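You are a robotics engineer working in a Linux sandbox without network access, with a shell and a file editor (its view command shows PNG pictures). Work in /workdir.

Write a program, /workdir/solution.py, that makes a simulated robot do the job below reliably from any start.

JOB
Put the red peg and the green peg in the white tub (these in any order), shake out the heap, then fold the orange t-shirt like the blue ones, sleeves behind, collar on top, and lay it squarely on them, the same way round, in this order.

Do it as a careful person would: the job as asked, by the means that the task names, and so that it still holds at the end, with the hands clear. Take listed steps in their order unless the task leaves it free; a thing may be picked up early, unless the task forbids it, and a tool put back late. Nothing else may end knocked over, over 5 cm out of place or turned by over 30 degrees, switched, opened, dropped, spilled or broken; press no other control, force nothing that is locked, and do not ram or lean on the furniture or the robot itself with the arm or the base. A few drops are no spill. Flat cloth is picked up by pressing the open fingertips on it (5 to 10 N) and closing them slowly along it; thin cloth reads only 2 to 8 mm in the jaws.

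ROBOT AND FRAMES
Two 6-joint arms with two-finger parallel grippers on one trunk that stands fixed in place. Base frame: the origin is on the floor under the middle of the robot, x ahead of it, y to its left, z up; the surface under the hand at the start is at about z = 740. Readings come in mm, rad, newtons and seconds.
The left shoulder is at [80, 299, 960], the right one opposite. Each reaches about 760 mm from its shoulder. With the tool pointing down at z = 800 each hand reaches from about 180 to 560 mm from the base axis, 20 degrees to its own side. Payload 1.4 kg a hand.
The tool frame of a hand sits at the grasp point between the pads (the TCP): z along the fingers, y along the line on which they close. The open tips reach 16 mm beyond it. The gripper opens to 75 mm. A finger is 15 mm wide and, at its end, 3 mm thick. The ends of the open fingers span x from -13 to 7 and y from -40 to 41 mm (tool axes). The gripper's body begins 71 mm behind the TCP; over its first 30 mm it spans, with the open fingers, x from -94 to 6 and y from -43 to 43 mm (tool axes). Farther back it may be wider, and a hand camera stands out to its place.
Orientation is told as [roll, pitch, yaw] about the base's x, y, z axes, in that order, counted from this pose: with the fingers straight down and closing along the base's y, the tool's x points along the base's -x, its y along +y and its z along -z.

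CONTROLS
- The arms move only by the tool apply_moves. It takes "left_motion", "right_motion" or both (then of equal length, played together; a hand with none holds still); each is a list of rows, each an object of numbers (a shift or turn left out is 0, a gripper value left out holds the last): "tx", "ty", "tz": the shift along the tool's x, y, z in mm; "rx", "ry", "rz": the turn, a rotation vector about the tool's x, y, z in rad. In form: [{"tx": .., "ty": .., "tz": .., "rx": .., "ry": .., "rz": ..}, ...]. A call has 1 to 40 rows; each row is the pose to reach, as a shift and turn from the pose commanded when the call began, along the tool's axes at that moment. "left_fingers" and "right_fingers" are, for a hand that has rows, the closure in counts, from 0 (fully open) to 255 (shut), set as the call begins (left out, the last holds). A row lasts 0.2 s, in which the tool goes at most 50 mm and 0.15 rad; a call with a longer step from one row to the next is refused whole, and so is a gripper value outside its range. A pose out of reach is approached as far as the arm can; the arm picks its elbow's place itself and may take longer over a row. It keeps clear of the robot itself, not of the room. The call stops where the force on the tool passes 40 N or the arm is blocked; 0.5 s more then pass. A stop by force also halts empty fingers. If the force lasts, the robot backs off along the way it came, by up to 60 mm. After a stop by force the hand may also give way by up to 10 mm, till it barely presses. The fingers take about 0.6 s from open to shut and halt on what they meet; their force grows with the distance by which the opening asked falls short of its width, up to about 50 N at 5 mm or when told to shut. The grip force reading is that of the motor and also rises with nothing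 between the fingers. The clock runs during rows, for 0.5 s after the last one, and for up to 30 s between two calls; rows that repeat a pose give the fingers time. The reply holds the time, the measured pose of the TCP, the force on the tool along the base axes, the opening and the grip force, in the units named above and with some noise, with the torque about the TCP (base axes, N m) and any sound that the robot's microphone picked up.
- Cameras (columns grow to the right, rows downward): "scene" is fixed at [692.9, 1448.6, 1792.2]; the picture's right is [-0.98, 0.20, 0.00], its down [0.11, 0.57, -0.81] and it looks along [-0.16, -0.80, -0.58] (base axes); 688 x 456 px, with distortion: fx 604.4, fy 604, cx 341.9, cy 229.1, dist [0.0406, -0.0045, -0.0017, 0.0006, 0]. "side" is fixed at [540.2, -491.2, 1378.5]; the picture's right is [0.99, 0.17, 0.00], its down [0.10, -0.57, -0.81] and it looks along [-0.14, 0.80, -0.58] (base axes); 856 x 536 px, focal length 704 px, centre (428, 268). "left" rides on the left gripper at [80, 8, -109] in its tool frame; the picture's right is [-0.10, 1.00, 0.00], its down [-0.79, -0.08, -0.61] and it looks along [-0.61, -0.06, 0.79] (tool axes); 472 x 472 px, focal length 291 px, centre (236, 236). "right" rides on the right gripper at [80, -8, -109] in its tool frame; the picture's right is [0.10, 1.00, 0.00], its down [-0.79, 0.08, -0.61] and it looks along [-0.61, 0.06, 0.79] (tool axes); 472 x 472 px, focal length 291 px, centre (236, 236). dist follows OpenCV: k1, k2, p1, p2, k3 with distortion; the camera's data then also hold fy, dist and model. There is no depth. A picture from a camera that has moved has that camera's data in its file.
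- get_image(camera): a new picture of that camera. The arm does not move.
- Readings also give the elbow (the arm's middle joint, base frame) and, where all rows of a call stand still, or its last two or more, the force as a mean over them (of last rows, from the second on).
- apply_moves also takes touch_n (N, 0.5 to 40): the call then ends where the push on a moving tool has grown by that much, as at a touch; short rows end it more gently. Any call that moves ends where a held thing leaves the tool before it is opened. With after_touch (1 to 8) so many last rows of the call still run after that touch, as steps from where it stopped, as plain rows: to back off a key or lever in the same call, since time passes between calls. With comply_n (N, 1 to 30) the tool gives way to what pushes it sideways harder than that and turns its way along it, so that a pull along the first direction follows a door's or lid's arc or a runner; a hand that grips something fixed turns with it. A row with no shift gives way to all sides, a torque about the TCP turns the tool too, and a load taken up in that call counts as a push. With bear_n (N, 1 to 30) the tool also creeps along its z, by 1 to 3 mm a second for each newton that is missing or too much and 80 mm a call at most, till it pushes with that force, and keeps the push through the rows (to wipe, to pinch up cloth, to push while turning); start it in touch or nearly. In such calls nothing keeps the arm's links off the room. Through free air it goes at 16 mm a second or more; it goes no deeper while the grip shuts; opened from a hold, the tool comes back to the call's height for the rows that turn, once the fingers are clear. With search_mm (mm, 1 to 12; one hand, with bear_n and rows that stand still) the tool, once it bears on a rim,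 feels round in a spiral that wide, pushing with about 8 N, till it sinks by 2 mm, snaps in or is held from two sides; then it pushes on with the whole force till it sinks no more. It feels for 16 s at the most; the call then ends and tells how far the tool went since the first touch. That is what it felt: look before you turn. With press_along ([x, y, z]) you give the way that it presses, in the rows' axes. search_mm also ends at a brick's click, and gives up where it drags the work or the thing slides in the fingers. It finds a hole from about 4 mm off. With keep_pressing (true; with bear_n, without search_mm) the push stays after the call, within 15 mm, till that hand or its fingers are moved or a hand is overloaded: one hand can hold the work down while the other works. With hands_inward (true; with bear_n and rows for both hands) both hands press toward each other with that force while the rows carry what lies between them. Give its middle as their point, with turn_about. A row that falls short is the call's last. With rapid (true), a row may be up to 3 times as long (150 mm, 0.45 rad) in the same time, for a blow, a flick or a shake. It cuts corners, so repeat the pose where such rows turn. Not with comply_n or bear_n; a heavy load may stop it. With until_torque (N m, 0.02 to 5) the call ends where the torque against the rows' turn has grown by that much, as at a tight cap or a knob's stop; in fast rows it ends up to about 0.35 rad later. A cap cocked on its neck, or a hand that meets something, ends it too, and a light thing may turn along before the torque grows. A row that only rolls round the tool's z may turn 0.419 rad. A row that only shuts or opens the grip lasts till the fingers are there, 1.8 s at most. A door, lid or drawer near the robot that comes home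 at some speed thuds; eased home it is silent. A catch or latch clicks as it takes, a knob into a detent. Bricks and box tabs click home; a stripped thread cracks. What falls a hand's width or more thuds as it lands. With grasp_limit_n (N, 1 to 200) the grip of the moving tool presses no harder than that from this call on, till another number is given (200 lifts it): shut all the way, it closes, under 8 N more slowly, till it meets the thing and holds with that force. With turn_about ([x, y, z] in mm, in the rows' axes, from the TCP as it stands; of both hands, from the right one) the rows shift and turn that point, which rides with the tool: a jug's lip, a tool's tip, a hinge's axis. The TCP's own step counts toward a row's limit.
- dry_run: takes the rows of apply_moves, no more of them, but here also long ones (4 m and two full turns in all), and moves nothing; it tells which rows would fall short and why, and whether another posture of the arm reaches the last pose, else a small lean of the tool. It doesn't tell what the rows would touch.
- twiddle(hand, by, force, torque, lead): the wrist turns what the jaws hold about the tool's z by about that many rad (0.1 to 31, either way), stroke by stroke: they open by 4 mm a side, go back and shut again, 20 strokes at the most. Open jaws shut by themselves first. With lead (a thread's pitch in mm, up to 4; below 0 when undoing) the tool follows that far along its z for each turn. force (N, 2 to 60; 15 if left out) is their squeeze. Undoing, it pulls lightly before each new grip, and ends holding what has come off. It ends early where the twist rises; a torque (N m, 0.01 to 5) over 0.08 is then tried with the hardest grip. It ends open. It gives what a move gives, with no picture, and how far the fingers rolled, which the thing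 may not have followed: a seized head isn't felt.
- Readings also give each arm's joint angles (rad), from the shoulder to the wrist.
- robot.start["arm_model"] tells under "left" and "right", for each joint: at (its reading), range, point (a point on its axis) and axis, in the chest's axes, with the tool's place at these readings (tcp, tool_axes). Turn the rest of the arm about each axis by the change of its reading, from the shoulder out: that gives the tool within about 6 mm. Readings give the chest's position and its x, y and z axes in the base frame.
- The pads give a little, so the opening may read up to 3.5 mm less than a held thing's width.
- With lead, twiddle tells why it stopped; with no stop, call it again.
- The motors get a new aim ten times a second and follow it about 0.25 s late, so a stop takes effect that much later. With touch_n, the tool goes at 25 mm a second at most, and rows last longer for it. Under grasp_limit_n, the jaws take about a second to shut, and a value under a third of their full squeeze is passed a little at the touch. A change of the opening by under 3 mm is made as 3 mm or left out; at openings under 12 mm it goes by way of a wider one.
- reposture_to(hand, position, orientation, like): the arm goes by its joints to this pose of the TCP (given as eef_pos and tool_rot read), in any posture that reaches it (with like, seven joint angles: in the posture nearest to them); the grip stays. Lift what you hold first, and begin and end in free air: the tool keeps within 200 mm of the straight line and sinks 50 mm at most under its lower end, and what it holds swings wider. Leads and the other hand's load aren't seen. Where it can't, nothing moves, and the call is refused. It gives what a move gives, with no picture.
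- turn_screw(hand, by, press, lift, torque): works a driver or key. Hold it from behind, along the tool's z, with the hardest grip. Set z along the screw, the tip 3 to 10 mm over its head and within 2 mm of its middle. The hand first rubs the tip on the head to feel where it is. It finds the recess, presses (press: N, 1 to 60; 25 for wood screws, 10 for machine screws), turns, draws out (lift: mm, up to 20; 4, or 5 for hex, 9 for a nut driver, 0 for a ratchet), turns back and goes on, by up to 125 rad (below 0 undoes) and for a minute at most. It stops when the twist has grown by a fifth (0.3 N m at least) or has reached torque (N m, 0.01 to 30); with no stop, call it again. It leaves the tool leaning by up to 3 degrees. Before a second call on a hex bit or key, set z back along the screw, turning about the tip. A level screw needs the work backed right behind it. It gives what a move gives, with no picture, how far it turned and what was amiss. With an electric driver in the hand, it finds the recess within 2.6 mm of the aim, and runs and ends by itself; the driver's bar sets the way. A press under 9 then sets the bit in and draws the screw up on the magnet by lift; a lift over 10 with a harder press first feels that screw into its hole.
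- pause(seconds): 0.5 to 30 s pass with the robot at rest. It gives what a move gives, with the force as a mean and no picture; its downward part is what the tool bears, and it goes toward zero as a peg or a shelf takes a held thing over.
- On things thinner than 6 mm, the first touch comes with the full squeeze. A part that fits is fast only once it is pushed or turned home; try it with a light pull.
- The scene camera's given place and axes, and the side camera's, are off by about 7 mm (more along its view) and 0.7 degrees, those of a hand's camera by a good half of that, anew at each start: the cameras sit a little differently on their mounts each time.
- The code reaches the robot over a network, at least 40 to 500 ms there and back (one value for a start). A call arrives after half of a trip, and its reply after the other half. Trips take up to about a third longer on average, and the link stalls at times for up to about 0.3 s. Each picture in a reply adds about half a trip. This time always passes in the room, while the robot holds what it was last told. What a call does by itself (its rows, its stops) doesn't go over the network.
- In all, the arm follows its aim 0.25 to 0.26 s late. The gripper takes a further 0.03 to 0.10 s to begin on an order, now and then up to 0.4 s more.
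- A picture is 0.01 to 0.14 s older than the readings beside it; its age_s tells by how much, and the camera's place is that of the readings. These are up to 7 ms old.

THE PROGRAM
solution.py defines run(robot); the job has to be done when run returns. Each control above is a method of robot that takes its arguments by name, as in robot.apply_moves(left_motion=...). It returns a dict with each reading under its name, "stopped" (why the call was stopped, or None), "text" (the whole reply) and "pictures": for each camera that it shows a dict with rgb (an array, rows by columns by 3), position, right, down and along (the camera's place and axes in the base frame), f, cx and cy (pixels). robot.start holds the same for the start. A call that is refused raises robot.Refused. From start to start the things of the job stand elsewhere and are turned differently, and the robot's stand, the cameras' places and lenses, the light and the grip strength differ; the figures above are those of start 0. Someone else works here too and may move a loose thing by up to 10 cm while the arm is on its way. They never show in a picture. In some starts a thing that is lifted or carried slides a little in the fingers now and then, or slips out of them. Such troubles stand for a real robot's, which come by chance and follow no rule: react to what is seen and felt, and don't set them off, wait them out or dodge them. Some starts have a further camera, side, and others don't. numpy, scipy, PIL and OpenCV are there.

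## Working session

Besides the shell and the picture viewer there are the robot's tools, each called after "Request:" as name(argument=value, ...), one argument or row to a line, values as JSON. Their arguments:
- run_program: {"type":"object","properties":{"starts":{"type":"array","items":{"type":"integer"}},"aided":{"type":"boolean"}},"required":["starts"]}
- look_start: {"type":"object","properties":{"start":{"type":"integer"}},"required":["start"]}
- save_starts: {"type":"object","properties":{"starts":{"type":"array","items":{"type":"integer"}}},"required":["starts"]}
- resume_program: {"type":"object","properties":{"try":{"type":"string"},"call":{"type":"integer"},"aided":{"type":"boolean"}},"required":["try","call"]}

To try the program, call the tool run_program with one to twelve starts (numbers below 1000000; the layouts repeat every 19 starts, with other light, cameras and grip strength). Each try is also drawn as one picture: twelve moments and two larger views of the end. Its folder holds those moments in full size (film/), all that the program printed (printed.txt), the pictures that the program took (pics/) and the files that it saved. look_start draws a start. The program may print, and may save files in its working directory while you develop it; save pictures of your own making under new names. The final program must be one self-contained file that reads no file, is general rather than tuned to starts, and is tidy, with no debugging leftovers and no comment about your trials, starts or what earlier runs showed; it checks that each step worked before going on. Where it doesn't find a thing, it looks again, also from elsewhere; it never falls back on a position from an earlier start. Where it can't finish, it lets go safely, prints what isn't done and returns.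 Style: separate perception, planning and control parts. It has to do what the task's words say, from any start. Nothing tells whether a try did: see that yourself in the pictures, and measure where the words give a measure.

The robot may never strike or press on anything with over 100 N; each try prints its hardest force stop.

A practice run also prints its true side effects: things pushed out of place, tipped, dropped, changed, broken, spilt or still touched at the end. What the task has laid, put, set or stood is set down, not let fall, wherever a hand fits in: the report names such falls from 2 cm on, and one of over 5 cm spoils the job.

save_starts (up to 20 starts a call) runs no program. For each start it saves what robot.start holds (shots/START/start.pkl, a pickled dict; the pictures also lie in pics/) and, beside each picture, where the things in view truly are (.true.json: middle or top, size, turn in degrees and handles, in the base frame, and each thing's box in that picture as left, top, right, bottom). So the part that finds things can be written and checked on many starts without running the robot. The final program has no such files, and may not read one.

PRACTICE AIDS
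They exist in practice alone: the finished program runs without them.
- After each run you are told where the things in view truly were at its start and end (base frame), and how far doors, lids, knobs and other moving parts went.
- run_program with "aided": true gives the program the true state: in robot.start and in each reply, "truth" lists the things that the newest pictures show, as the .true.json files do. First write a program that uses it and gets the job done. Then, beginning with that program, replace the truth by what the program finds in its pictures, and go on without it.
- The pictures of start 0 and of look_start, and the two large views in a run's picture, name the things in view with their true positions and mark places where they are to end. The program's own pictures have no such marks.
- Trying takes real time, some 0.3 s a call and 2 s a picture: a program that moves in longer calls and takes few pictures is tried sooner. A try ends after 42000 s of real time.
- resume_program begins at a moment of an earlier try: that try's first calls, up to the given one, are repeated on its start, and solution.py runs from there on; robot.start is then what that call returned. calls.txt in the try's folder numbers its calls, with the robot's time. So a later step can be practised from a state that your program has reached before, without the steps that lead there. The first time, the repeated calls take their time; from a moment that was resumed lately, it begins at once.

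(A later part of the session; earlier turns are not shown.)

```bash
cd /workdir && cat src/e_things.py src/f_cloth.py src/g_shirt.py
```

```text
# ---------------------------------------------------------------- perception: pegs and tub
TUB_RADIUS, TUB_HEIGHT, TUB_FLOOR = 60.0, 45.0, 4.0


def find_peg(views, colour):
    """The middle and heading of a peg, from the picture that shows it nearest."""
    found = []
    for view in views:
        for hull in whole_things(view, getattr(view.colours(), colour), TABLE_Z + 9, (600, 4500)):
            m = cv2.moments(hull)
            heading = np.arctan2(2 * m["mu11"], m["mu20"] - m["mu02"]) / 2
            frame = flat_turn(heading)
            low, high = (hull @ frame).min(0), (hull @ frame).max(0)
            if 55 < high[0] - low[0] < 115 and high[1] - low[1] < 52:
                middle = frame @ (low + high) / 2
                found.append((np.linalg.norm(view.position - vec(*middle, TABLE_Z)), Spot(middle, heading)))
    return min(found, key=lambda entry: entry[0])[1] if found else None


def find_tub(views):
    """The plain white disc that has table around it, from the picture that shows it best."""
    grid = Grid((200, 780), (-100, 680), 2.0, TABLE_Z + TUB_HEIGHT)
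    radius = np.hypot(*np.mgrid[-38:39, -38:39]) * grid.step
    inside, ring = radius < TUB_RADIUS, (radius > TUB_RADIUS) & (radius < TUB_RADIUS + 14)

    def share(mask, kernel):
        return cv2.filter2D(mask, -1, (kernel / kernel.sum()).astype(np.float32), borderType=cv2.BORDER_CONSTANT)

    best, found = 0.0, None
    for view in views:
        colours, free = view.colours(), ~view.hidden
        pegs = grow(colours.red | colours.green, 3)
        pale = colours.grey & (colours.light > 70) & ~pegs
        tint = np.clip(colours.rg, -0.3, 0.06) * ~pegs
        patterned = (np.abs(tint - blur(tint, 3) / (blur(~pegs, 3) + 1e-6)) > 0.03) & ~pegs
        layers = (free, pale, pegs, colours.wood & ~pale, patterned)
        seen, *inner, wood, pattern = (view.sample(mask & free, grid.points) for mask in layers)
        shown = share(seen, inside)
        white, pegged, pattern = (share(mask, inside) / (shown + 0.02) for mask in (*inner, pattern))
        framed = share(wood, ring) / (share(seen, ring) + 0.02)
        likely = (shown > 0.85) & (white > 0.45) & (white + pegged > 0.75) & (pattern < 0.11) & (framed > 0.6)
        score = (2 * (white + pegged) + framed) * likely
        if score.max() > best:
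            _, best, _, pixel = cv2.minMaxLoc(score)
            found = Spot(grid.to_table(pixel), 0.0)
    return found


# ---------------------------------------------------------------- perception: outlines of garments
PILE_Z = TABLE_Z + 42


class Frame:
    """Axes on the table: u across a garment, v from its collar toward its other end."""

    def __init__(self, origin, angle):
        self.origin, self.angle, self.axes = origin, angle, flat_turn(angle)

    def place(self, uv):
        return self.origin + np.asarray(uv, float) @ self.axes.T

    def local(self, places):
        return (places - self.origin) @ self.axes


class Cloth:
    """A garment from above. A place counts as covered where no picture shows anything else there."""

    def __init__(self, views, blue=False, z=TABLE_Z + 5):
        self.grid = grid = Grid((120, 900), (-640, 500), 2.0, z)
        marks = np.zeros((*grid.shape, 4), bool)
        for view in views:
            colours = view.colours()
            fabric = colours.blue if blue else colours.orange | colours.yellow
            foreign = ~fabric & (colours.rg < -0.04) & (colours.light > 45)
            layers = np.dstack([fabric, ~fabric & colours.clear, colours.yellow, foreign])
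            marks |= view.sample(layers & ~view.hidden[..., None], grid.points) > 0.5
        shown, bare, printed, foreign = np.moveaxis(marks, -1, 0)
        parts = blobs(shrink(grow(shrink(shown & ~bare, 1), 3), 2), 1000)
        if not parts:
            raise Trouble("the blue pile is not in view" if blue else "the orange t-shirt is not in view")
        self.outline = grid.to_table(outline_of(parts[0]))
        self.mask = grid.fill(self.outline)
        self.soft = blur(self.mask, 2)
        self.area = self.mask.sum() * grid.step ** 2
        self.places = grid.to_table(pixels_of(self.mask))
        self.middle = self.places.mean(0)
        self.outline_seen = float(grid.read(grow(bare, 3), self.outline).mean())
        prints = blobs(grow(printed & shrink(self.mask, 2), 4), 250)
        self.print_place = grid.to_table(pixels_of(prints[0] & printed).mean(0)) if prints else None
        self.near_things = grow(shrink(foreign & ~self.mask, 2), 22)

    def covers(self, places):
        return self.grid.read(self.mask, places) > 0.5

    def is_clear(self, place):
        """Whether a pinch there keeps off other things."""
        return self.grid.read(self.near_things, [place])[0] < 0.5

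    def extent(self, frame, u):
        """Where the cloth begins and ends along a line of the frame."""
        across, along = frame.local(self.places).T
        along = along[np.abs(across - u) < 6]
        return (along.min(), along.max()) if len(along) else (0.0, 0.0)

    def tip_at(self, place):
        """A place on the outline, with the heading in which the cloth sticks out there."""
        return Spot(place, heading_of(place - self.places[np.linalg.norm(self.places - place, axis=1) < 45].mean(0)))

    def farthest_from(self, place):
        return self.tip_at(self.outline[np.linalg.norm(self.outline - place, axis=1).argmax()])

    def corners(self):
        """The outline's corners, each with the share of its surroundings that is cloth; the sharpest first."""
        shares = self.grid.read((blur(self.mask, 5) + blur(self.mask, 12)) / 2, self.outline)
        found = []
        while shares.min() < 0.43:
            place = self.outline[shares.argmin()]
            found.append((self.tip_at(place), float(shares.min())))
            shares[np.linalg.norm(self.outline - place, axis=1) < 50] = 1
        return found

    def near_side(self):
        """The straight line that fits the side toward the robot: a place on it and the heading into the cloth."""
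        headings = np.radians(np.arange(-30.0, 31.0, 2.0))
        ways = np.stack([np.cos(headings), np.sin(headings)])
        levels = np.percentile(self.places[::7] @ ways, 2.5, axis=0) - 5
        best = (self.middle @ ways - levels).argmin()
        return Spot(ways[:, best] * levels[best], headings[best])


class Box(Frame):
    """The rectangle along the sides of a folded garment, with its origin in the middle."""

    def __init__(self, cloth, collar_heading):
        angles = collar_heading + np.pi / 2 + np.radians(np.arange(-30.0, 30.1, 0.5))
        turned = cloth.outline @ flat_turn(angles)
        low, high = np.percentile(turned, [8, 92], axis=1)
        inside = np.minimum(np.abs(turned - low[:, None]), np.abs(turned - high[:, None])).min(-1)
        best = np.minimum(inside, 12).mean(1).argmin()
        low[best, 1] = np.percentile(turned[best, :, 1], 1.5)
        super().__init__(flat_turn(angles[best]) @ (low[best] + high[best]) / 2, angles[best])
        self.middle, self.size = self.origin, high[best] - low[best]
        self.collar_heading = self.angle - np.pi / 2
        self.overhang = float((np.abs(self.local(cloth.outline)) - self.size / 2).max())
        self.filled = cloth.area / self.size.prod()


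def find_pile(views):
    """The pile's top. Its collar end is the one that the neckline and the sloping shoulders leave emptier."""
    try:
        cloth = Cloth(views, blue=True, z=PILE_Z - 6)
    except Trouble:
        return None
    _, (width, length), degrees = cv2.minAreaRect(cloth.outline.astype(np.float32))
    box = Box(cloth, np.radians(degrees + 90 * (length > width)))
    if cloth.outline_seen < 0.85 or box.size.min() < 140 or box.size.max() > 290:
        return None
    v = box.local(cloth.places)[:, 1]
    return box if (v < v.min() + 16).sum() < (v > v.max() - 16).sum() else Box(cloth, box.collar_heading + np.pi)


# ---------------------------------------------------------------- perception: how the shirt lies
# The pattern of the flat shirt: u runs across it from its middle, v from the collar to the hem.
HALF_PATTERN = np.array([(0, 12), (54, 0), (68, 12), (139, 45), (243, 122), (192, 195), (155, 182), (152, 425)], float)
PATTERN = np.vstack([HALF_PATTERN, HALF_PATTERN[:0:-1] * (-1, 1)])
CUFF, HEM, SLEEVE_TOP = HALF_PATTERN[4], HALF_PATTERN[7], vec(182, 77)
PATTERN_MIDDLE, PRINT_PLACE = vec(0, 205), vec(0, 186)
PATTERN_GRID = Grid((-400, 400), (-200, 600), 2.0, 0.0)
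PATTERN_MASK = PATTERN_GRID.fill(PATTERN)
PATTERN_DEPTH = 2 * (ndimage.distance_transform_edt(PATTERN_MASK) - ndimage.distance_transform_edt(~PATTERN_MASK))
PATTERN_POINTS = PATTERN_GRID.to_table(pixels_of(PATTERN_MASK[::5, ::5]) * 5)
PATTERN_RIM = PATTERN_GRID.to_table(outline_of(PATTERN_MASK))


class Layout(Frame):
    """The pattern on the table, folded once: what would lie before the crease is turned over it."""

    def __init__(self, origin, angle, crease, misfit):
        super().__init__(origin, angle)
        self.crease, self.misfit = crease, misfit

    def beyond(self, place):
        return (place - self.crease.middle) @ toward(self.crease.heading)

    def mirrored(self, place):
        return place - 2 * self.beyond(place) * toward(self.crease.heading)

    def place_folded(self, uv):
        place = self.place(uv)
        return place if self.beyond(place) > 0 else self.mirrored(place)

    def part_at(self, place):
        """The point of the pattern's rim that lies at a place on the outline, and whether it lies there alone."""
        layers = self.local(np.array([place, self.mirrored(place)]))
        depths = PATTERN_GRID.read(PATTERN_DEPTH, layers)
        uv = layers[depths.argmax()]
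        alone = depths.max() < 45 and (depths.min() < -25 or self.beyond(place) < 40)
        return PATTERN_RIM[np.linalg.norm(PATTERN_RIM - uv, axis=1).argmin()], alone

    def front_up(self, cloth):
        """Whether the front of the part that is not turned over looks up."""
        return (cloth.print_place is not None) == (self.beyond(self.place(PRINT_PLACE)) > 0)


def near_side(frame):
    """The sign of u on the side toward the robot."""
    return -1 if frame.axes[0, 0] > 0 else 1


def align(cloth, frame):
    """The frame in which the flat pattern follows the outline and the print best, leaving out the near sleeve."""
    u, v = frame.local(cloth.outline[::3]).T
    outline = cloth.outline[::3][(near_side(frame) * u < 110) | (v > 260)]

    def misses(change):
        rim = PATTERN_GRID.read(PATTERN_DEPTH, moved(change).local(outline))
        return np.r_[rim, [moved(change).local(cloth.print_place)[0]] * 30]

    def moved(change):
        angle = frame.angle + change[2] / 200
        return Frame(frame.place(PATTERN_MIDDLE) + change[:2] - flat_turn(angle) @ PATTERN_MIDDLE, angle)

    change = np.zeros(3)
    for scale in np.linspace(25, 5, 20):
        miss = misses(change)
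        trust = 1 / np.sqrt(1 + (miss / scale) ** 2)
        slopes = np.stack([misses(change + step) - misses(change - step) for step in 2 * np.eye(3)], 1) / 4
        change -= np.linalg.lstsq(slopes * trust[:, None], miss * trust, rcond=None)[0]
    return moved(change)


def open_frame(cloth, layout):
    """The shirt's frame if it lies open and front up, with one side toward the robot."""
    if cloth.print_place is None or layout.misfit > 0.3:
        return None
    frame = align(cloth, layout)
    body = PATTERN_POINTS[np.abs(PATTERN_POINTS[:, 0]) < 125]
    top, bottom = cloth.extent(frame, 85 * near_side(frame))
    stray = PATTERN_GRID.read(PATTERN_DEPTH, frame.local(cloth.places)) < -20
    checks = (abs(frame.axes[0, 0]) > 0.7, cloth.covers(frame.place(body)).mean() > 0.88, stray.mean() < 0.04,
              np.linalg.norm((frame.local(cloth.print_place) - PRINT_PLACE) / (10, 30)) < 1, 365 < bottom - top < 425,
              cloth.covers(frame.place([(-85, 36), (-50, 20), (0, 32), (50, 20), (85, 36)])).all())
    return frame if all(checks) else None


class FoldedShapes:
    """The outlines that one fold gives the pattern, as coarse rasters along (s) and across (t) the crease."""

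    STEP, SLEEVE_WEIGHT, SURPLUS_WEIGHT = 10.0, 0.3, 2.0
    S, T = np.arange(-300.0, 301.0, STEP), np.arange(STEP / 2, 540.0, STEP)
    ANGLES, DEPTHS = np.radians(np.arange(0.0, 360.0, 6.0)), np.arange(0.0, 271.0, STEP)
    SHIFTS = np.arange(-70.0, 71.0, STEP)

    def __init__(self):
        sleeves = np.abs(PATTERN_GRID.points[..., 0]) > HEM[0]
        images = blur(PATTERN_MASK, 2), blur((PATTERN_DEPTH > 8) * np.where(sleeves, self.SLEEVE_WEIGHT, 1), 2)
        across = np.arange(-self.T[-1] - self.DEPTHS[-1], self.T[-1] + 1, self.STEP)
        raster = np.stack(np.meshgrid(across, self.S, indexing="ij"), -1)
        rows = [np.searchsorted(across, side * self.T - self.DEPTHS[:, None] - 1) for side in (1, -1)]
        kernels, totals = [], []
        for angle in self.ANGLES:
            uv = PATTERN_MIDDLE + raster @ flat_turn(angle).T
            covers, weights = (np.maximum(*PATTERN_GRID.read(image, uv)[rows, :]) for image in images)
            kernels.append(weights + self.SURPLUS_WEIGHT * covers)
            totals.append(weights.sum((1, 2)))
        self.totals = np.ravel(totals)
        self.kernels = np.reshape(kernels, (len(self.totals), -1))
        prints = (PRINT_PLACE - PATTERN_MIDDLE) @ flat_turn(self.ANGLES)
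        self.print_t = np.abs(prints[:, :1] + self.DEPTHS).ravel()
        self.print_s = np.repeat(prints[:, 1], len(self.DEPTHS))

    def fit(self, cloth):
        """The layout that explains the cloth best; its misfit is the share of the area that stays unexplained."""
        crease = cloth.near_side()
        axes = flat_turn(crease.heading)
        start = crease.middle + axes[:, 1] * ((cloth.middle - crease.middle) @ axes[:, 1])
        shift, t, s = np.meshgrid(self.SHIFTS, self.T, self.S, indexing="ij")
        seen = cloth.grid.read(cloth.soft, start + np.stack([t, s + shift], -1) @ axes.T).reshape(len(shift), -1)
        misfit = (self.totals[:, None] - self.kernels @ seen.T) * self.STEP ** 2 / cloth.area + self.SURPLUS_WEIGHT
        if cloth.print_place is not None:
            t, s = (cloth.print_place - start) @ axes
            off = np.hypot(self.print_t[:, None] - t, self.print_s[:, None] + self.SHIFTS - s)
            misfit += np.clip(off - 25, 0, 80) / 300
        i, j, k = np.unravel_index(misfit.argmin(), (len(self.ANGLES), len(self.DEPTHS), len(self.SHIFTS)))
        angle = crease.heading - self.ANGLES[i]
        middle = start + axes @ (self.DEPTHS[j], self.SHIFTS[k])
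        return Layout(middle - flat_turn(angle) @ PATTERN_MIDDLE, angle, crease, float(misfit.min()))
```

```bash
cd /workdir && cat src/m_paths.py src/n_moves.py
```

```text
# ---------------------------------------------------------------- planning: postures and paths
KEEP_OUT = np.array([[[-100, -442, 780], [217, 442, 920]], [[-100, -45, 858], [45, 45, 2000]],
                     [[880, -2000, 0], [2000, 2000, 2500]], [[550, -2000, 1480], [2000, 2000, 2500]]], float)
HAND_CORNERS = np.array([[x, side * y, z] for x, y, z in ((-94, 43, -71), (-15, 62, -55), (108, 25, -98))
                         for side in (-1, 1)], float)
ARM_GAP, THING_HEIGHT = 8.0, 45.0
LEANS = np.radians(np.arange(-60.0, 106.0, 7.5))
ROW_TIME, ROW_SHIFT, ROW_TURN, RAPID_LOAD = 0.2, 49.0, 0.147, 2.75
QUICK, STEADY, GENTLE = 450.0, 250.0, 110.0


class Trouble(Exception):
    """A step could not be planned or did not go as planned."""


class Goal:
    """A place for the fingertips. The jaws close along the heading jaw, within slack; the fingers point by tilt
    toward that heading, within sway. With an offset (tool axes), the place is meant for that point of the hand."""

    def __init__(self, point, jaw, slack=0.0, tilt=0.0, sway=0.0, offset=(0, 0, 0)):
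        self.point, self.offset = vec(*point), vec(*offset)
        self.jaw, self.slack, self.tilt, self.sway = jaw, slack, tilt, sway


def room_gap(hand, q):
    """The least distance from the arm to the trunk, the wall and the shelf."""
    centres, radii = hull_spheres(hand, q)
    centres = centres[..., 4:, None, :]
    outside = np.maximum(np.maximum(KEEP_OUT[:, 0] - centres, centres - KEEP_OUT[:, 1]), 0)
    return (np.linalg.norm(outside, axis=-1).min(-1) - radii[4:]).min(-1)


def floor_gap(model, q, things=()):
    """The least height of the gripper's body and camera over the table, or over things (middle, radius) on it."""
    tip, axes = model.pose(q)
    corners = tip[..., None, :] + (HAND_CORNERS - TIP) @ np.swapaxes(axes, -1, -2)
    heights = corners[..., 2] - TABLE_Z
    for middle, radius in things:
        heights = heights - THING_HEIGHT * (np.linalg.norm(corners[..., :2] - middle, axis=-1) < radius)
    return heights.min(-1)


def natural_jaw(hand, point):
    return heading_of(vec(*point[:2]) - BASE[hand][:2]) + np.pi / 2


def spread_over(limit, step):
    return np.linspace(-limit, limit, 2 * int(np.ceil(limit / step)) + 1)


def postures(model, goal, flip, things):
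    """Postures that reach a goal, with costs that favour upright ones with room around them."""
    choices = np.meshgrid(spread_over(goal.slack, 0.2), LEANS, spread_over(goal.sway, 0.25))
    slack, lean, sway = (values.ravel() for values in choices)
    axes = attitude(goal.jaw + flip + slack, lean, goal.tilt * np.cos(flip) + sway)
    q = model.joints(goal.point - axes @ goal.offset, axes)
    room = joint_room(q)
    cost = 2 * slack ** 2 + 0.6 * lean ** 2 + 1.5 * sway ** 2 + 8 * np.maximum(0.12 - room, 0) ** 2
    q, cost = q[room > 0.025], cost[room > 0.025]
    gap = np.minimum(room_gap(model.hand, q), room_gap(model.hand, q + model.offsets))
    gap = np.minimum(gap, floor_gap(model, q, things) - 6)
    cost += (np.maximum(16 - gap, 0) / 25) ** 2
    return q[gap > 3], cost[gap > 3]


def true_gap(models, left, right):
    """The gap between the arms, as they read and as they truly stand."""
    return np.minimum(arm_gap(left, right), arm_gap(left + models["left"].offsets, right + models["right"].offsets))


def best_pair(models, choices, before):
    """The cheapest pair of postures in which, and on the way to which, the arms stay clear of each other."""
    kept = {}
    for hand, (q, cost) in choices.items():
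        cost = cost if before is None else cost + 0.25 * ((q - before[hand])[:, 3:] ** 2).sum(1)
        order = np.argsort(cost)[:130]
        kept[hand] = q[order], cost[order]
    (left, left_cost), (right, right_cost) = kept["left"], kept["right"]
    total = left_cost[:, None] + right_cost
    for some in np.split(np.argsort(total, axis=None), [12, 200, 1000, 3000, 6000])[:5]:
        i, j = np.divmod(some, max(len(right), 1))
        clear = np.flatnonzero(arm_gap(left[i], right[j]) > ARM_GAP)[:150]
        for share in (1.0,) if before is None else (1.0, 0.67, 0.33):
            pair = [q if before is None else before[hand] + share * (q - before[hand])
                    for hand, q in zip(HANDS, (left[i[clear]], right[j[clear]]))]
            in_room = np.minimum(room_gap("left", pair[0]), room_gap("right", pair[1])) > -2
            clear = clear[in_room & (true_gap(models, *pair) > ARM_GAP * (1 if share == 1 else 0.4))]
        if len(clear):
            return {"left": left[i[clear[0]]], "right": right[j[clear[0]]]}, total.flat[some[clear[0]]]
    return None, np.inf


def plan(models, start, goals, holding=False, things=()):
    """Postures for each hand's goals, and their cost. Either jaw may lead, unless the hands are holding."""
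    flips = {hand: (0.0, np.pi) for hand in goals}
    for hand in goals if holding else ():
        flips[hand] = (np.pi * (models[hand].pose(start[hand])[1][:2, 1] @ toward(goals[hand][0].jaw) < 0),)
    known = functools.cache(lambda hand, index, flip: postures(models[hand], goals[hand][index], flip, things))
    count = min(len(own) for own in goals.values())
    best, least = None, np.inf
    for choice in itertools.product(*flips.values()):
        pairs, total = [start if holding else None], 0.0
        while len(pairs) <= count and total < least:
            choices = {hand: (start[hand][None], np.zeros(1)) for hand in HANDS}
            choices.update({hand: known(hand, len(pairs) - 1, flip) for hand, flip in zip(flips, choice)})
            pair, cost = best_pair(models, choices, pairs[-1])
            pairs, total = pairs + [pair], total + cost / count
        if total < least:
            best, least = {hand: np.array([pair[hand] for pair in pairs[1:]]) for hand in goals}, total
    return best, least


def part_of(steps, start, stop=None):
    return {hand: q[start:stop] for hand, q in steps.items()}


def row_load(hand, q):
    """The longest step between rows, as a share of what a plain row may take."""
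    tcp, axes = forward(hand, q)
    turns = rotvec_of(np.swapaxes(axes[:-1], -1, -2) @ axes[1:])
    return max(np.linalg.norm(np.diff(tcp, axis=0), axis=1).max() / ROW_SHIFT,
               np.linalg.norm(turns, axis=1).max() / ROW_TURN)


class Path:
    """Joint angles of both arms, row by row, and the rows in which the hands press down or pull apart."""

    def __init__(self, models, start):
        self.models = models
        self.rows = {hand: np.array([start[hand]]) for hand in HANDS}
        self.presses = {hand: {} for hand in HANDS}
        self.pulls = {0: 0.0}

    def through(self, steps, speed, straight=True, ease=True):
        """Goes on through the postures; with straight, the fingertips keep to the lines between them."""
        count = max(len(q) for q in steps.values())
        keys = {hand: np.vstack([rows[-1], steps.get(hand, [rows[-1]] * count)]) for hand, rows in self.rows.items()}
        tips = {hand: self.models[hand].pose(q)[0] for hand, q in keys.items()}
        legs = np.max([np.maximum(np.linalg.norm(np.diff(tips[hand], axis=0), axis=1),
                                  speed / 1.8 * np.abs(np.diff(keys[hand], axis=0)).max(1)) for hand in HANDS], 0)
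        marks = np.r_[0, np.cumsum(legs + 1e-3)]
        for number in itertools.count(int(np.ceil(marks[-1] / speed / ROW_TIME))):
            time = np.linspace(0, 1, number + 1)
            way = marks[-1] * (time - ease * 0.1 * np.sin(2 * np.pi * time))
            rows = {hand: blend(way, marks, keys[hand]) for hand in HANDS}
            if straight:
                rows = self.straightened(rows, {hand: blend(way, marks, tips[hand]) for hand in steps})
            if number > 80 or all(row_load(hand, q) < RAPID_LOAD for hand, q in rows.items()):
                self.rows = {hand: np.vstack([self.rows[hand], q[1:]]) for hand, q in rows.items()}
                return self

    def straightened(self, rows, tips):
        """Rows with the fingertips at the given points, save for giving way to the trunk and to each other."""
        for _ in range(3):
            rows = {**rows, **{hand: self.bent(hand, rows[hand], points) for hand, points in tips.items()}}
            crowding = np.maximum(2 - true_gap(self.models, rows["left"], rows["right"]), 0)
            nearness = {hand: np.maximum(1 - room_gap(hand, rows[hand]), 0) for hand in tips}
            if not crowding.any() and not np.any(list(nearness.values())):
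                break
            wrists = {hand: links(hand, q)[0][3] for hand, q in rows.items()}
            for hand in tips:
                apart = (wrists[hand] - wrists[OTHER[hand]]) * (1, 1, 0)
                tips[hand] += 0.6 * crowding[:, None] * apart / np.linalg.norm(apart, axis=1, keepdims=True)
                tips[hand][:, 0] += nearness[hand]
        return rows

    def bent(self, hand, q, tips):
        """The postures, changed a little so that the fingertips are at the given points."""
        ease = vec(1, 1, 1, 0.3, 0.3, 0)
        low, high = np.minimum(JOINT_LOW + 0.02, q.min(0)), np.maximum(JOINT_HIGH - 0.02, q.max(0))
        for _ in range(5):
            slopes = self.models[hand].slopes(q) * ease[:, None]
            miss = tips - self.models[hand].pose(q)[0]
            pull = np.linalg.solve(np.swapaxes(slopes, 1, 2) @ slopes + 300 * np.eye(3), miss[..., None])
            q = np.clip(q + ease * (slopes @ pull)[..., 0], low, high)
        return q

    def wait(self, number):
        self.rows = {hand: np.vstack([rows] + [rows[-1]] * number) for hand, rows in self.rows.items()}
        return self

    def press(self, hands, newtons, number):
        """Stays in place and presses. The push grows a little, as still rows would wait for the fingers."""
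        for hand in hands:
            self.presses[hand].update({len(self.rows[hand]) + i: newtons + 0.1 * (i + 1) for i in range(number)})
        return self.wait(number)

    def pull(self, newtons):
        """The hands pull apart with this force by the present row."""
        self.pulls[len(self.rows["left"]) - 1] = newtons
        return self

    def force(self, hand, index):
        here, there = (self.models[name].pose(self.rows[name][index])[0] for name in (hand, OTHER[hand]))
        pull = np.interp(index, list(self.pulls), list(self.pulls.values()))
        return pull * unit(here - there) - self.presses[hand].get(index, 0.0) * UP

    def crowding(self, way):
        """How much nearer than wanted a way (stops, hands, joints) comes to the room, the table or the other arm."""
        rows = np.vstack([np.linspace(a, b, 16) for a, b in itertools.pairwise(way)])
        gaps = [(true_gap(self.models, rows[:, 0], rows[:, 1]), 12)]
        for index, (hand, model) in enumerate(self.models.items()):
            q = rows[:, index]
            gaps += [(room_gap(hand, q), 10), (np.minimum(model.pose(q)[0][:, 2] - TABLE_Z, floor_gap(model, q)), 60)]
        return sum(max(min(wanted, gap[0] - 2, gap[-1] - 2) - gap.min(), 0) for gap, wanted in gaps)

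    @staticmethod
    def ways(here, there):
        """The direct way, one arm after the other, and then ever wider detours."""
        moving = np.abs(there - here).max(1, keepdims=True) > 1e-6
        yield np.array([here, there])
        yield np.array([here, [here[0], there[1]], there])
        yield np.array([here, [there[0], here[1]], there])
        chance = np.random.default_rng(0)
        for width in np.linspace(0.3, 1.5, 150):
            stops = here + np.sort(chance.random((2, 2, 1)), axis=0) * (there - here)
            detour = chance.normal((-0.1, -0.1, -0.15, 0, 0, 0), (0.15, 0.15, 0.2, 0.2, 0.25, 0.3), (2, 6))
            stops = np.where(moving, np.clip(stops + width * detour, JOINT_LOW + 0.03, JOINT_HIGH - 0.03), stops)
            yield np.array([here, *stops, there])

    def travel(self, steps, speed=QUICK):
        """Goes to the first of the postures through free air, by the first way that is clear."""
        here = np.array([self.rows[hand][-1] for hand in HANDS])
        there = np.array([steps[hand][0] if hand in steps else self.rows[hand][-1] for hand in HANDS])
        best, least = None, 10.0
        for way in self.ways(here, there):
            crowding = self.crowding(way)
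            if crowding < least:
                best, least = way, crowding
            if least == 0:
                break
        if best is None:
            raise Trouble("no clear way for the arms")
        return self.through({hand: best[1:, HANDS.index(hand)] for hand in steps}, speed, straight=False)


# ---------------------------------------------------------------- planning: where to take the shirt and how to move it
PINCH_OPENING, PINCH_INSET = 44.0, 12.0
LAY_START_X, LAY_END_X, SHAKE_X, TRAIL_X, FAR_FOLD_X = 725.0, 298.0, 470.0, 400.0, 565.0
SHAKE_HEIGHT, SHAKE_STROKE = 510.0, 95.0
Grip = collections.namedtuple("Grip", "tip part")


def over(place, height):
    return vec(*place, TABLE_Z + height)


def pinch_goal(tip, inset, slack=np.pi / 2, height=0.0):
    return Goal(over(tip.middle - inset * toward(tip.heading), height + 1), tip.heading, slack)


def cross(a, b):
    return a[..., 0] * b[..., 1] - a[..., 1] * b[..., 0]


def is_sideways(a, b):
    return a[0] * b[0] > 100 ** 2 and abs(a[1] - b[1]) > 150


def opening_value(a, b):
    """How well the shirt hangs open between two points of its pattern."""
    along = (PATTERN_POINTS - a) @ unit(b - a)
    below = (cross(unit(b - a), PATTERN_POINTS - a) > 0).mean()
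    beside = ((along < -20) | (along > np.linalg.norm(b - a) + 20)).mean()
    return max(below, 1 - below) - 0.6 * beside + 0.3 * is_sideways(a, b)


def holds_on(cloth, layout):
    """Places on the outline by which to take the shirt, each with a cost."""
    holds = cloth.corners()[:8]
    for side in (1, -1) if layout.misfit < 0.25 else ():
        distances = np.linalg.norm(cloth.outline - layout.place_folded(SLEEVE_TOP * (side, 1)), axis=1)
        if distances.min() < 18:
            holds.append((cloth.tip_at(cloth.outline[distances.argmin()]), 0.27))
    return [(tip, cost) for tip, cost in holds if cloth.is_clear(tip.middle)]


def grip_choices(cloth, layout):
    """A hold for each hand by which to lift the shirt, the most promising choices first."""
    ranked = []
    for (a, cost_a), (b, cost_b) in itertools.permutations(holds_on(cloth, layout), 2):
        apart = a.middle - b.middle
        if np.linalg.norm(apart) < 130 or unit(apart)[1] < -0.4:
            continue
        if layout.misfit < 0.25:
            (part_a, alone_a), (part_b, alone_b) = layout.part_at(a.middle), layout.part_at(b.middle)
            value = opening_value(part_a, part_b) + 0.25 * (int(alone_a) + int(alone_b)) - 0.8 * (cost_a + cost_b)
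            keeps_face = cross(part_b - part_a, PATTERN_MIDDLE - part_a) > 0
            value += 0.2 * (layout.front_up(cloth) == keeps_face) + (a.middle[0] + b.middle[0]) / 8000
        else:
            part_a = part_b = None
            far = max(layout.beyond(a.middle), layout.beyond(b.middle))
            value = (np.linalg.norm(apart) + 1.5 * far) / 500 - 2 * (cost_a + cost_b)
        ranked.append((value + 0.05 * unit(apart)[1], {"left": Grip(a, part_a), "right": Grip(b, part_b)}))
    return [grips for _, grips in sorted(ranked, key=lambda entry: -entry[0])]


class Spread:
    """The shirt is held up between both hands, shaken, and drawn onto the table toward the robot."""

    def __init__(self, grips, lane):
        self.tips = {hand: grip.tip for hand, grip in grips.items()}
        left, right = (grips[hand].part for hand in HANDS)
        self.span, self.centre, self.leads = 455.0, lane, dict.fromkeys(HANDS, 0.0)
        if left is not None:
            self.span = np.linalg.norm(left - right) - 40
            self.centre -= (PATTERN_MIDDLE - (left + right) / 2) @ unit(left - right)
        if left is not None and is_sideways(left, right):
            self.leads = {hand: np.clip(SIDE[hand] * (abs(left[0]) - abs(right[0])), 0, 56) for hand in HANDS}
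            self.span = abs(left[1] - right[1]) - 25
            self.centre = lane - (PATTERN_MIDDLE - (left + right) / 2)[1] * np.sign(left[1] - right[1])
        swing = wrap(np.pi / 2 - heading_of(self.tips["left"].middle - self.tips["right"].middle))
        self.jaws = {hand: np.pi * round((tip.heading + swing) / np.pi) for hand, tip in self.tips.items()}

    def goal(self, hand, x, height, sway):
        return Goal(over((x, self.centre + SIDE[hand] * self.span / 2), height), self.jaws[hand], 1.6, sway=sway)

    def lifting(self, hand):
        """Half way up, the top and the bottom of the shake."""
        tip = self.tips[hand]
        top, low = (self.goal(hand, SHAKE_X, SHAKE_HEIGHT + self.leads[hand] - dip, 0.75) for dip in (0, SHAKE_STROKE))
        place = 0.6 * tip.middle + 0.4 * top.point[:2]
        return [Goal(over(place, 220), 0.6 * tip.heading + 0.4 * top.jaw, 1.6, sway=0.5), top, low]

    def laying(self, hand):
        lead = self.leads[hand]
        return [self.goal(hand, LAY_START_X, 410 + lead, 1.5), self.goal(hand, 540, 220 + lead, 0.5),
                self.goal(hand, 395 - 0.4 * lead, 80 + 0.7 * lead, 0.25), self.goal(hand, LAY_END_X - lead, 20, 0.5)]


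def trail_goals(hand, tip, lane):
    """One hand lifts the shirt, shakes it, and draws it out along the table toward its own side."""
    side = SIDE[hand]
    points = [over(0.6 * tip.middle + 0.4 * vec(TRAIL_X, lane), 280), over((TRAIL_X + 20, lane), 590),
              over((TRAIL_X + 20, lane), 590 - SHAKE_STROKE), over((TRAIL_X, lane - 190 * side), 500),
              over((TRAIL_X, lane + 215 * side), 110)]
    return [Goal(point, natural_jaw(hand, point), 0.6) for point in points]


def tuck_goals(cloth, frame, width, lane):
    """Both hands lift the shirt by the ends of its near fold line, so that the near sleeve hangs behind.

    They lay the far sleeve down going outward, and the body over it coming back."""
    u = near_side(frame) * (width / 2 + 3)
    top, bottom = cloth.extent(frame, u)
    ends = sorted(frame.place([(u, top + 15), (u, bottom - 14)]), key=lambda place: -place[1])
    span, goals = np.linalg.norm(ends[0] - ends[1]), {}
    back = 2 * (width - 170) + TUNE["back"]
    track = [(-200, 335, 0), (-150, 300, 0), (0, 175, 0), (-35, 145, 0), (-100, 80, 0.4), (-150 - back, 22, TUNE["lay"])]
    for hand, end in zip(HANDS, ends):
        y = lane + SIDE[hand] * span / 2
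        goals[hand] = [Goal(over(end, 1), heading_of(-u * frame.axes[:, 0]), 0.2)]
        goals[hand] += [Goal(over((FAR_FOLD_X + x, y), height), 0.0, 0.2, tilt, 0.5) for x, height, tilt in track]
    return goals


def carry_goals(middle, collar_heading, pile):
    """One hand lifts the strip by its middle, which folds it, and draws it onto the pile from the collar end."""
    ahead, length, top = toward(pile.collar_heading), 200.0, PILE_Z - TABLE_Z
    jaw = collar_heading + wrap(pile.collar_heading - collar_heading)
    end = pile.middle - TUNE["end"] * ahead
    start = end + (length + TUNE["drag"]) * ahead
    return [Goal(over(middle, 1), collar_heading, 0.2),
            Goal(over(middle, length + 35), collar_heading, 0.2, sway=0.25),
            Goal(over((middle + start) / 2, top + length + 45), (collar_heading + jaw) / 2, 0.6, sway=0.5),
            Goal(over(start, top + length + 15), jaw, sway=1.25),
            Goal(over(end + 0.55 * length * ahead, top + 0.55 * length), jaw, tilt=0.25, sway=0.5),
            Goal(over(end + 0.2 * length * ahead, top + 0.2 * length + 25), jaw, tilt=0.5, sway=0.5),
            Goal(over(end, top + 22), jaw, tilt=TUNE["tilt"], sway=0.75)]
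```

```bash
cd /workdir && cat src/r_rig.py src/s_job.py src/t_shirt.py
```

```text
# ---------------------------------------------------------------- control: the robot
JOINT_STIFFNESS = vec(80e3, 80e3, 80e3, 10e3, 10e3, 10e3)
JOINT_STICKING = vec(0.0035, 0.009, 0.008, 0.006, 0.007, 0.006)
JOINT_BIAS = vec(0.0, 0.004, -0.002, 0.0, 0.0, 0.0)


class Rig:
    """Plays paths and takes pictures, keeping track of what each arm was last told."""

    def __init__(self, robot):
        self.robot = robot
        self.reading = robot.start
        self.models = {hand: ArmModel(hand) for hand in HANDS}
        self.lead = {hand: np.zeros(6) for hand in HANDS}
        self.aim, self.told, self.things, self.unsure = {}, {}, {}, set()
        self.lose_track(HANDS)

    def joints(self, hand):
        return np.delete(self.reading[f"{hand}_joint angles"], 2)

    def tip(self, hand):
        return self.models[hand].pose(self.joints(hand))[0]

    def aimed_tip(self, hand):
        return self.models[hand].pose(self.aim[hand])[0]

    def jaw(self, hand):
        return heading_of(self.models[hand].pose(self.aim[hand])[1][:, 1])

    def width(self, hand):
        return self.reading[f"{hand}_width"]

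    def force(self, hand):
        return vec(*self.reading[f"{hand}_force"])

    def path(self):
        return Path(self.models, self.aim)

    def try_plan(self, goals, holding=False):
        return plan(self.models, self.aim, goals, holding, tuple(self.things.values()))

    def plan(self, goals, holding=False):
        steps, _ = self.try_plan(goals, holding)
        if steps is None:
            raise Trouble("a place is out of reach")
        return steps

    def orders(self, hand, path):
        """The joint angles to ask for: ahead of the path by what friction and its forces take."""
        rows, lead = path.rows[hand], self.lead[hand]
        orders = [self.told[hand]]
        for index in range(1, len(rows)):
            lead[:] = np.clip(lead + 2 * (rows[index] - rows[index - 1]), -JOINT_STICKING, JOINT_STICKING)
            give = self.models[hand].slopes(rows[index]) @ path.force(hand, index) / JOINT_STIFFNESS
            orders.append(np.clip(rows[index] + lead + JOINT_BIAS + give, JOINT_LOW + 0.012, JOINT_HIGH - 0.012))
        return np.array(orders)

    def play(self, path, openings=None, **options):
        """Plays a path, setting the openings (mm) as it begins."""
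        openings = openings or {}
        hands = [hand for hand, rows in path.rows.items() if hand in openings or np.ptp(rows, axis=0).max() > 1e-6]
        orders = {hand: self.orders(hand, path) for hand in hands}
        for first in range(0, len(path.rows["left"]) - 1 if hands else 0, 40):
            order = dict(options)
            for hand in hands:
                q = orders[hand][first:first + 41]
                tcp, axes = forward(hand, q)
                steps = np.c_[(tcp[1:] - tcp[0]) @ axes[0], rotvec_of(axes[0].T @ axes[1:])]
                order[f"{hand}_motion"] = [dict(zip(("tx", "ty", "tz", "rx", "ry", "rz"), row)) for row in steps.tolist()]
                if hand in openings:
                    order[f"{hand}_fingers"] = round(255 * (1 - min(openings[hand] / FULL_OPENING, 1)))
                if row_load(hand, q) > 1:
                    order["rapid"] = True
            try:
                self.reading = self.robot.apply_moves(**order)
            except self.robot.Refused as refusal:
                raise Trouble(f"a move was refused: {refusal}") from refusal
            stopped = self.reading["stopped"]
            shortfalls = [float(mm) for mm in re.findall(r"short by ([\d.]+) mm", self.reading["text"])]
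            if stopped or max(shortfalls, default=0) > 30:
                self.lose_track(hands)
                raise Trouble(stopped or "a move fell short")
            self.unsure.update(hands if shortfalls else ())
            self.aim.update({hand: path.rows[hand][first:first + 41][-1] for hand in hands})
            self.told.update({hand: orders[hand][first:first + 41][-1] for hand in hands})

    def lose_track(self, hands):
        for hand in hands:
            self.aim[hand] = self.told[hand] = self.joints(hand)
        self.unsure.update(hands)

    def settle(self, hands=HANDS):
        """In free air, gives an arm its aim anew as an absolute pose where a stop has left it in doubt."""
        for hand in sorted(self.unsure.intersection(hands)):
            tcp, axes = forward(hand, self.told[hand])
            angles = Rotation.from_matrix(axes @ TOOL_DOWN).as_euler("xyz")
            try:
                self.reading = self.robot.reposture_to(hand=hand, position=tcp.tolist(), orientation=angles.tolist(),
                                                       like=np.insert(self.told[hand], 2, 0).tolist())
                self.unsure.discard(hand)
            except self.robot.Refused:
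                self.lose_track([hand])

    def travel(self, steps, openings=None, speed=QUICK):
        self.play(self.path().travel(steps, speed), openings)
        self.settle(steps)

    def moved(self, hand, q, shift):
        """A posture like q, with the fingertips shifted."""
        tip, axes = self.models[hand].pose(q)
        exact = self.models[hand].joints(tip + shift, axes)
        return exact[None] if joint_room(exact) > 0.02 else self.path().bent(hand, q[None], tip + shift)

    def shifted(self, shifts):
        return {hand: self.moved(hand, self.aim[hand], shift) for hand, shift in shifts.items()}

    def backed_off(self, steps, height):
        """The first of the postures, raised: along leaning fingers, or in another way where that leaves no room."""
        def room(choice):
            both = {**self.aim, **{hand: q[0] for hand, q in zip(steps, choice)}}
            gaps = [room_gap(hand, both[hand]) for hand in steps] + [true_gap(self.models, both["left"], both["right"])]
            return np.minimum(gaps, 3).sum()

        choices = []
        for hand, q in steps.items():
            back = UP - self.models[hand].pose(q[0])[1][:, 2]
            ways = back / max(back[2], 1), UP, vec(0.25, 0, 1), vec(-0.25, 0, 1), vec(0, 0.3 * SIDE[hand], 1)
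            choices.append([self.moved(hand, q[0], way * height) for way in ways])
        return dict(zip(steps, max(itertools.product(*choices), key=room)))

    def grip(self, openings, rows=1, newtons=0.0, **options):
        self.play(self.path().press(openings, newtons, rows), openings, **options)

    def look(self, camera):
        picture = self.robot.get_image(camera=camera)["pictures"][camera]
        if camera not in HANDS:
            view = View(camera, picture)
        else:
            view = self.models[camera].view(picture, self.joints(camera))
            if self.models[camera].hidden is not None:
                view.hidden = self.models[camera].hidden_at(self.width(camera))
        for hand in HANDS:
            if hand != camera:
                view.hide(*hull_spheres(hand, self.joints(hand) + self.models[hand].offsets))
        return view


# ---------------------------------------------------------------- control: looking around, and the pegs
OVERVIEW = vec(0.8, -0.44, 1.48, 1.4, 1.9, -1.9)
CALIBRATION_POSTURES = np.array([[0.35, 0.24, 1.44, 1.46, 1.57, 0.0], [0.54, -0.02, 2.19, 0.57, 1.72, 0.34],
                                 [0.23, 0.02, 1.25, 1.48, 1.28, 0.46], [0.39, 0.06, 1.17, 1.44, 1.47, -0.19],
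                                 [0.4, 0.39, 1.28, 1.47, 1.57, -1.17], [0.55, -0.1, 1.37, 1.42, 1.75, -0.71],
                                 OVERVIEW])
OPEN = {hand: FULL_OPENING for hand in HANDS}


class Lookout:
    """Moves the hand cameras to where they see."""

    def __init__(self, rig):
        self.rig, self.first_views = rig, []

    def calibrate(self):
        rig, views = self.rig, self.first_views
        views += [rig.models[hand].view(rig.robot.start["pictures"][hand], rig.joints(hand)) for hand in HANDS]
        for postures_seen in (CALIBRATION_POSTURES, CALIBRATION_POSTURES - vec(0.15, 0, 0, 0, 0, 0)):
            for q in postures_seen:
                rig.play(rig.path().travel({hand: [q] for hand in HANDS}).wait(1), OPEN)
                rig.settle()
                views += [rig.look(hand) for hand in HANDS]
            if Calibration(rig.models, views).run() > 0.8:
                break

    def overview(self, hands=HANDS):
        self.rig.travel({hand: [OVERVIEW] for hand in hands})
        return [self.rig.look(hand) for hand in hands]

    def look_at(self, hand, place, distance):
        offset = CAMERA_PLACE[hand] + distance * vec(-0.29, 0, 0.957) - TIP
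        goal = Goal(over(place, 0), natural_jaw(hand, place), 1.5, offset=offset)
        self.rig.travel(self.rig.plan({hand: [goal]}))
        return self.rig.look(hand)

    def search(self, finder, what, hand, distance, hint=None):
        """Looks from one place after another until a finder's thing shows, and shows again from straight above.

        Returns the thing and that last view."""
        def guesses():
            if hint is not None:
                yield hint
            for views in (lambda: self.first_views, lambda: self.overview(), lambda: [self.rig.look("scene")]):
                found = finder(views())
                if found is not None:
                    yield found.middle
            yield from (vec(x, y * SIDE[hand]) for x in (480, 380) for y in (380, 240, 480, 100))

        for place in guesses():
            for _ in range(2):
                view = self.look_at(hand, place, distance)
                found = finder([view])
                if found is None or np.linalg.norm(found.middle - place) < 70:
                    break
                place = found.middle
            if found is not None:
                return found, view
        raise Trouble(f"the {what} was not found")


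class PegWork:
    """Sets the pegs down side by side in the tub."""

    HAND = "left"
    HOVER_Z, GRASP_Z = TABLE_Z + 85, TABLE_Z + 4
    OPENING, SLOT = 42.0, 14.0

    def __init__(self, rig, lookout):
        self.rig, self.lookout, self.tub = rig, lookout, None

    def stow(self, colour):
        """One look, and one try where needed. Returns whether the peg was seen in the tub."""
        tub, view = self.lookout.search(find_tub, "tub", self.HAND, 330, self.tub)
        self.tub = tub.middle
        inside = {name: peg for name in ("red", "green") for peg in [find_peg([view], name)]
                  if peg is not None and np.linalg.norm(peg.middle - self.tub) < TUB_RADIUS - 8}
        if colour in inside:
            return True
        finder = functools.partial(find_peg, colour=colour)
        self.pick(colour, finder([view]) or self.lookout.search(finder, f"{colour} peg", self.HAND, 330)[0])
        self.place(next(iter(inside.values()), None))
        return False

    def pick(self, colour, peg):
        rig, hand = self.rig, self.HAND
        for _ in range(4):
            jaw = peg.heading + np.pi / 2
            steps = rig.plan({hand: [Goal((*peg.middle, z), jaw, 0.6, sway=0.17) for z in (self.HOVER_Z, self.GRASP_Z)]})
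            rig.travel(steps, {hand: self.OPENING})
            before, peg = peg, find_peg([rig.look(hand)], colour)
            if peg is None:
                raise Trouble(f"the {colour} peg is no longer there")
            if np.linalg.norm(peg.middle - before.middle) < 8 and abs(np.sin(peg.heading - before.heading)) < 0.2:
                break
        down = rig.path().bent(hand, steps[hand][1:], vec(*peg.middle, self.GRASP_Z))
        rig.play(rig.path().through({hand: down}, GENTLE))
        self.level_with(self.GRASP_Z)
        rig.grip({hand: 0}, rows=5, grasp_limit_n=20)
        if not 6 < rig.width(hand) < 32:
            rig.grip({hand: self.OPENING})
            raise Trouble(f"the {colour} peg was missed")
        rig.play(rig.path().through(rig.shifted({hand: 80 * UP}), STEADY))

    def place(self, neighbour):
        rig, hand = self.rig, self.HAND
        jaw = natural_jaw(hand, self.tub)
        if neighbour is not None:
            jaw = neighbour.heading + np.pi / 2
            jaw += np.pi * (toward(jaw) @ (neighbour.middle - self.tub) > 0)
        self.tub = self.lookout.search(find_tub, "tub", hand, 300, self.tub)[0].middle
        slot = self.tub + self.SLOT * toward(jaw)
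        rest = self.GRASP_Z + TUB_FLOOR
        steps = rig.plan({hand: [Goal((*slot, z), jaw, 0.6, sway=0.17) for z in (self.HOVER_Z, rest)]})
        rig.play(rig.path().travel(steps, STEADY).wait(1).through(part_of(steps, 1), GENTLE))
        self.level_with(rest)
        rig.grip({hand: rig.width(hand) + 12}, grasp_limit_n=200)
        rig.play(rig.path().through(part_of(steps, 0, 1), GENTLE))

    def level_with(self, z):
        """Makes up for the soft joints where they have left the fingertips too high."""
        high = self.rig.tip(self.HAND)[2] - z
        if high > 2:
            self.rig.play(self.rig.path().through(self.rig.shifted({self.HAND: -min(high, 7) * UP}), GENTLE))


# ---------------------------------------------------------------- control: the t-shirt
TAUT = 3.5


class ClothHands:
    """Pinches cloth up and lets it go."""

    HOVER, CREEP_FROM, CREEP = 75.0, 20.0, 55.0
    PRESS, EMPTY = 6.0, 1.6

    def __init__(self, rig):
        self.rig = rig

    def pinch(self, steps, opening=PINCH_OPENING):
        """Pinches in the first of the postures."""
        rig = self.rig
        down = part_of(steps, 0, 1)
        path = rig.path().travel(rig.backed_off(down, self.HOVER))
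        path.through(rig.backed_off(down, self.CREEP_FROM), 150, ease=False).through(down, self.CREEP, ease=False)
        rig.play(path.press(down, self.PRESS / 2, 1).press(down, self.PRESS, 1), dict.fromkeys(down, opening))
        path = rig.path().press(down, self.PRESS + 0.5, 4).through(rig.backed_off(down, 15), GENTLE)
        rig.play(path, dict.fromkeys(down, 0))
        self.check_hold(down)

    def holds(self, hand):
        return self.EMPTY < self.rig.width(hand) < 32

    def check_hold(self, hands):
        if not all(self.holds(hand) for hand in hands):
            raise Trouble("the cloth is not between the fingers")

    def release(self, hands, shift=(0, 0), opening=PINCH_OPENING):
        """Opens the fingers, takes them up and away, and returns to where the cameras see the table."""
        rig = self.rig
        path = rig.path().wait(2).through(rig.shifted({hand: vec(*shift, 12) for hand in hands}), GENTLE, ease=False)
        path.through(rig.backed_off({hand: path.rows[hand][-1:] for hand in hands}, 60), STEADY, ease=False)
        rig.play(path.travel({hand: [OVERVIEW] for hand in hands}), dict.fromkeys(hands, opening))
        rig.settle(hands)

    def spanned(self, steps):
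        """The postures, set as much farther apart or closer together as the taut cloth has let the hands go."""
        rig = self.rig
        more = sum(SIDE[hand] * (rig.tip(hand) - rig.aimed_tip(hand))[1] for hand in HANDS) / 2
        return {hand: rig.path().bent(hand, q, rig.models[hand].pose(q)[0] + vec(0, SIDE[hand] * more, 0))
                for hand, q in steps.items()}

    @staticmethod
    def shake(path, steps):
        """Goes up through the first two postures, then jerks between the second and the third."""
        path.through(part_of(steps, 0, 2), 380).pull(TAUT * (len(steps) == 2))
        for index in (2, 1, 2, 1):
            path.through(part_of(steps, index, index + 1), 2000, ease=False)
        return path


class ShirtWork:
    """Opens the heap out, folds it, and lays it on the pile."""

    INSETS = PINCH_INSET + 13.0 * np.arange(5)

    def __init__(self, rig, lookout, lane, pile):
        self.rig, self.lookout, self.lane, self.pile = rig, lookout, lane, pile
        self.hands, self.shapes = ClothHands(rig), FoldedShapes()

    def survey(self):
        return Cloth(self.lookout.overview())

    def best_plan(self, options):
        """Of some options (goals, extra cost, label), the postures and label of the cheapest that is in reach."""
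        planned = [(*self.rig.try_plan(goals), extra, label) for goals, extra, label in options]
        steps, _, _, label = min(planned, key=lambda entry: entry[1] + entry[2])
        return steps, label

    def reachable(self, hand, tip, least):
        """A pinch as near to a corner as the hand can get."""
        goals = [pinch_goal(tip, inset) for inset in self.INSETS if inset >= least]
        return next((goal for goal in goals if self.rig.try_plan({hand: [goal]})[0]), goals[-1])

    def open_out(self):
        """Shakes and lays the shirt until it lies open and front up. Returns how it then lies."""
        laid, guesses = False, 0
        for _ in range(TUNE["rounds"]):
            cloth = self.survey()
            layout = self.shapes.fit(cloth)
            frame = open_frame(cloth, layout)
            if frame:
                return cloth, frame
            guesses = guesses + 1 if layout.misfit >= 0.25 else 0
            try:
                if not laid or cloth.area < 42e3 or guesses > 2:
                    guesses = 0
                    self.shake_out(cloth)
                else:
                    self.lay_again(cloth, layout)
                laid = True
            except Trouble:
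                self.put_down()
        raise Trouble("the t-shirt did not come to lie flat")

    def shake_out(self, cloth):
        """One hand lifts the shirt by a corner and shakes it; the other then takes what hung lowest."""
        rig = self.rig
        for tip, _ in cloth.corners() + [(cloth.farthest_from(vec(900, self.lane)), 1)]:
            steps, holder = self.best_plan([({hand: [pinch_goal(tip, PINCH_INSET, 1.0)]}, 0, hand) for hand in HANDS])
            if steps:
                break
        else:
            raise Trouble("the t-shirt is out of reach")
        self.hands.pinch(steps)
        steps = rig.plan({holder: trail_goals(holder, tip, self.lane)})
        path = self.hands.shake(rig.path(), steps)
        rig.play(path.through(part_of(steps, 3, 4), 330).through(part_of(steps, 4), 330))
        taker, held = OTHER[holder], rig.tip(holder)[:2]
        tip = Cloth([rig.look(taker)]).farthest_from(held + (0, 150 * SIDE[holder]))
        self.hands.pinch(rig.plan({taker: [pinch_goal(tip, PINCH_INSET - 4)]}))
        grips = {hand: Grip(Spot(rig.tip(hand)[:2], rig.jaw(hand)), None) for hand in HANDS}
        spread = Spread(grips, self.lane)
        self.lay(rig.plan({hand: spread.lifting(hand) + spread.laying(hand) for hand in HANDS}, holding=True))

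    def lay_again(self, cloth, layout):
        for grips, inset in itertools.product(grip_choices(cloth, layout)[:6], self.INSETS[:4]):
            spread = Spread(grips, self.lane)
            steps, _ = self.rig.try_plan({hand: [self.reachable(hand, grips[hand].tip, inset)]
                                          + spread.lifting(hand) + spread.laying(hand) for hand in HANDS})
            if steps:
                self.hands.pinch(steps)
                return self.lay(part_of(steps, 1))
        return self.shake_out(cloth)

    def lay(self, steps):
        rig = self.rig
        rig.play(self.hands.shake(rig.path(), steps))
        self.hands.check_hold(HANDS)
        steps = self.hands.spanned(part_of(steps, 3))
        path = rig.path().pull(TAUT).through(part_of(steps, 0, 1), 350).through(part_of(steps, 1), 330)
        rig.play(path.pull(TAUT).wait(1).pull(0))
        self.hands.release(HANDS, (-12, 0))

    def tuck_sides(self, cloth, frame):
        rig = self.rig
        steps = rig.plan(tuck_goals(cloth, frame, TUNE["width"], self.lane))
        self.hands.pinch(steps, TUNE["pleat"])
        rig.play(rig.path().through(part_of(steps, 1, 2), 200).pull(TAUT))
        self.hands.check_hold(HANDS)
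        rig.look("scene")
        steps = self.hands.spanned(part_of(steps, 2))
        path = rig.path().pull(TAUT).through(part_of(steps, 0, 2), 150).wait(1).pull(TAUT)
        rig.play(path.through(part_of(steps, 2), 130).pull(TAUT / 2).wait(1).pull(0))
        self.hands.release(HANDS, (-12, 0), 24)

    def stack(self, cloth, strip):
        rig, hand = self.rig, "right"
        steps = rig.plan({hand: carry_goals(strip.place((0, TUNE["mid"])), strip.collar_heading, self.pile)})
        self.hands.pinch(steps, TUNE["bite"])
        rig.play(rig.path().through(part_of(steps, 1, 2), 130))
        rig.look("left"); rig.look("scene")
        rig.play(rig.path().through(part_of(steps, 2, 4), 200))
        rig.look("scene")
        self.hands.check_hold([hand])
        rig.play(rig.path().through(part_of(steps, 4), 130))
        self.hands.release([hand], -12 * toward(self.pile.collar_heading), 28)

    def put_down(self):
        """Lowers whatever the hands still hold onto the table, and lets go."""
        rig = self.rig
        high = [hand for hand in HANDS if self.hands.holds(hand) and rig.tip(hand)[2] > TABLE_Z + 70]
        if high:
            points = {hand: over((TRAIL_X, self.lane + 140 * SIDE[hand]), 60) for hand in high}
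            goals = {hand: [Goal(point, rig.jaw(hand), 1.6, sway=0.5)] for hand, point in points.items()}
            idle = {hand: [OVERVIEW] for hand in HANDS if hand not in high}
            if idle:
                rig.travel(idle)
            rig.travel(rig.plan(goals), speed=STEADY)
        self.hands.release([hand for hand in HANDS if np.abs(rig.aim[hand] - OVERVIEW).max() > 0.05] or HANDS)
```

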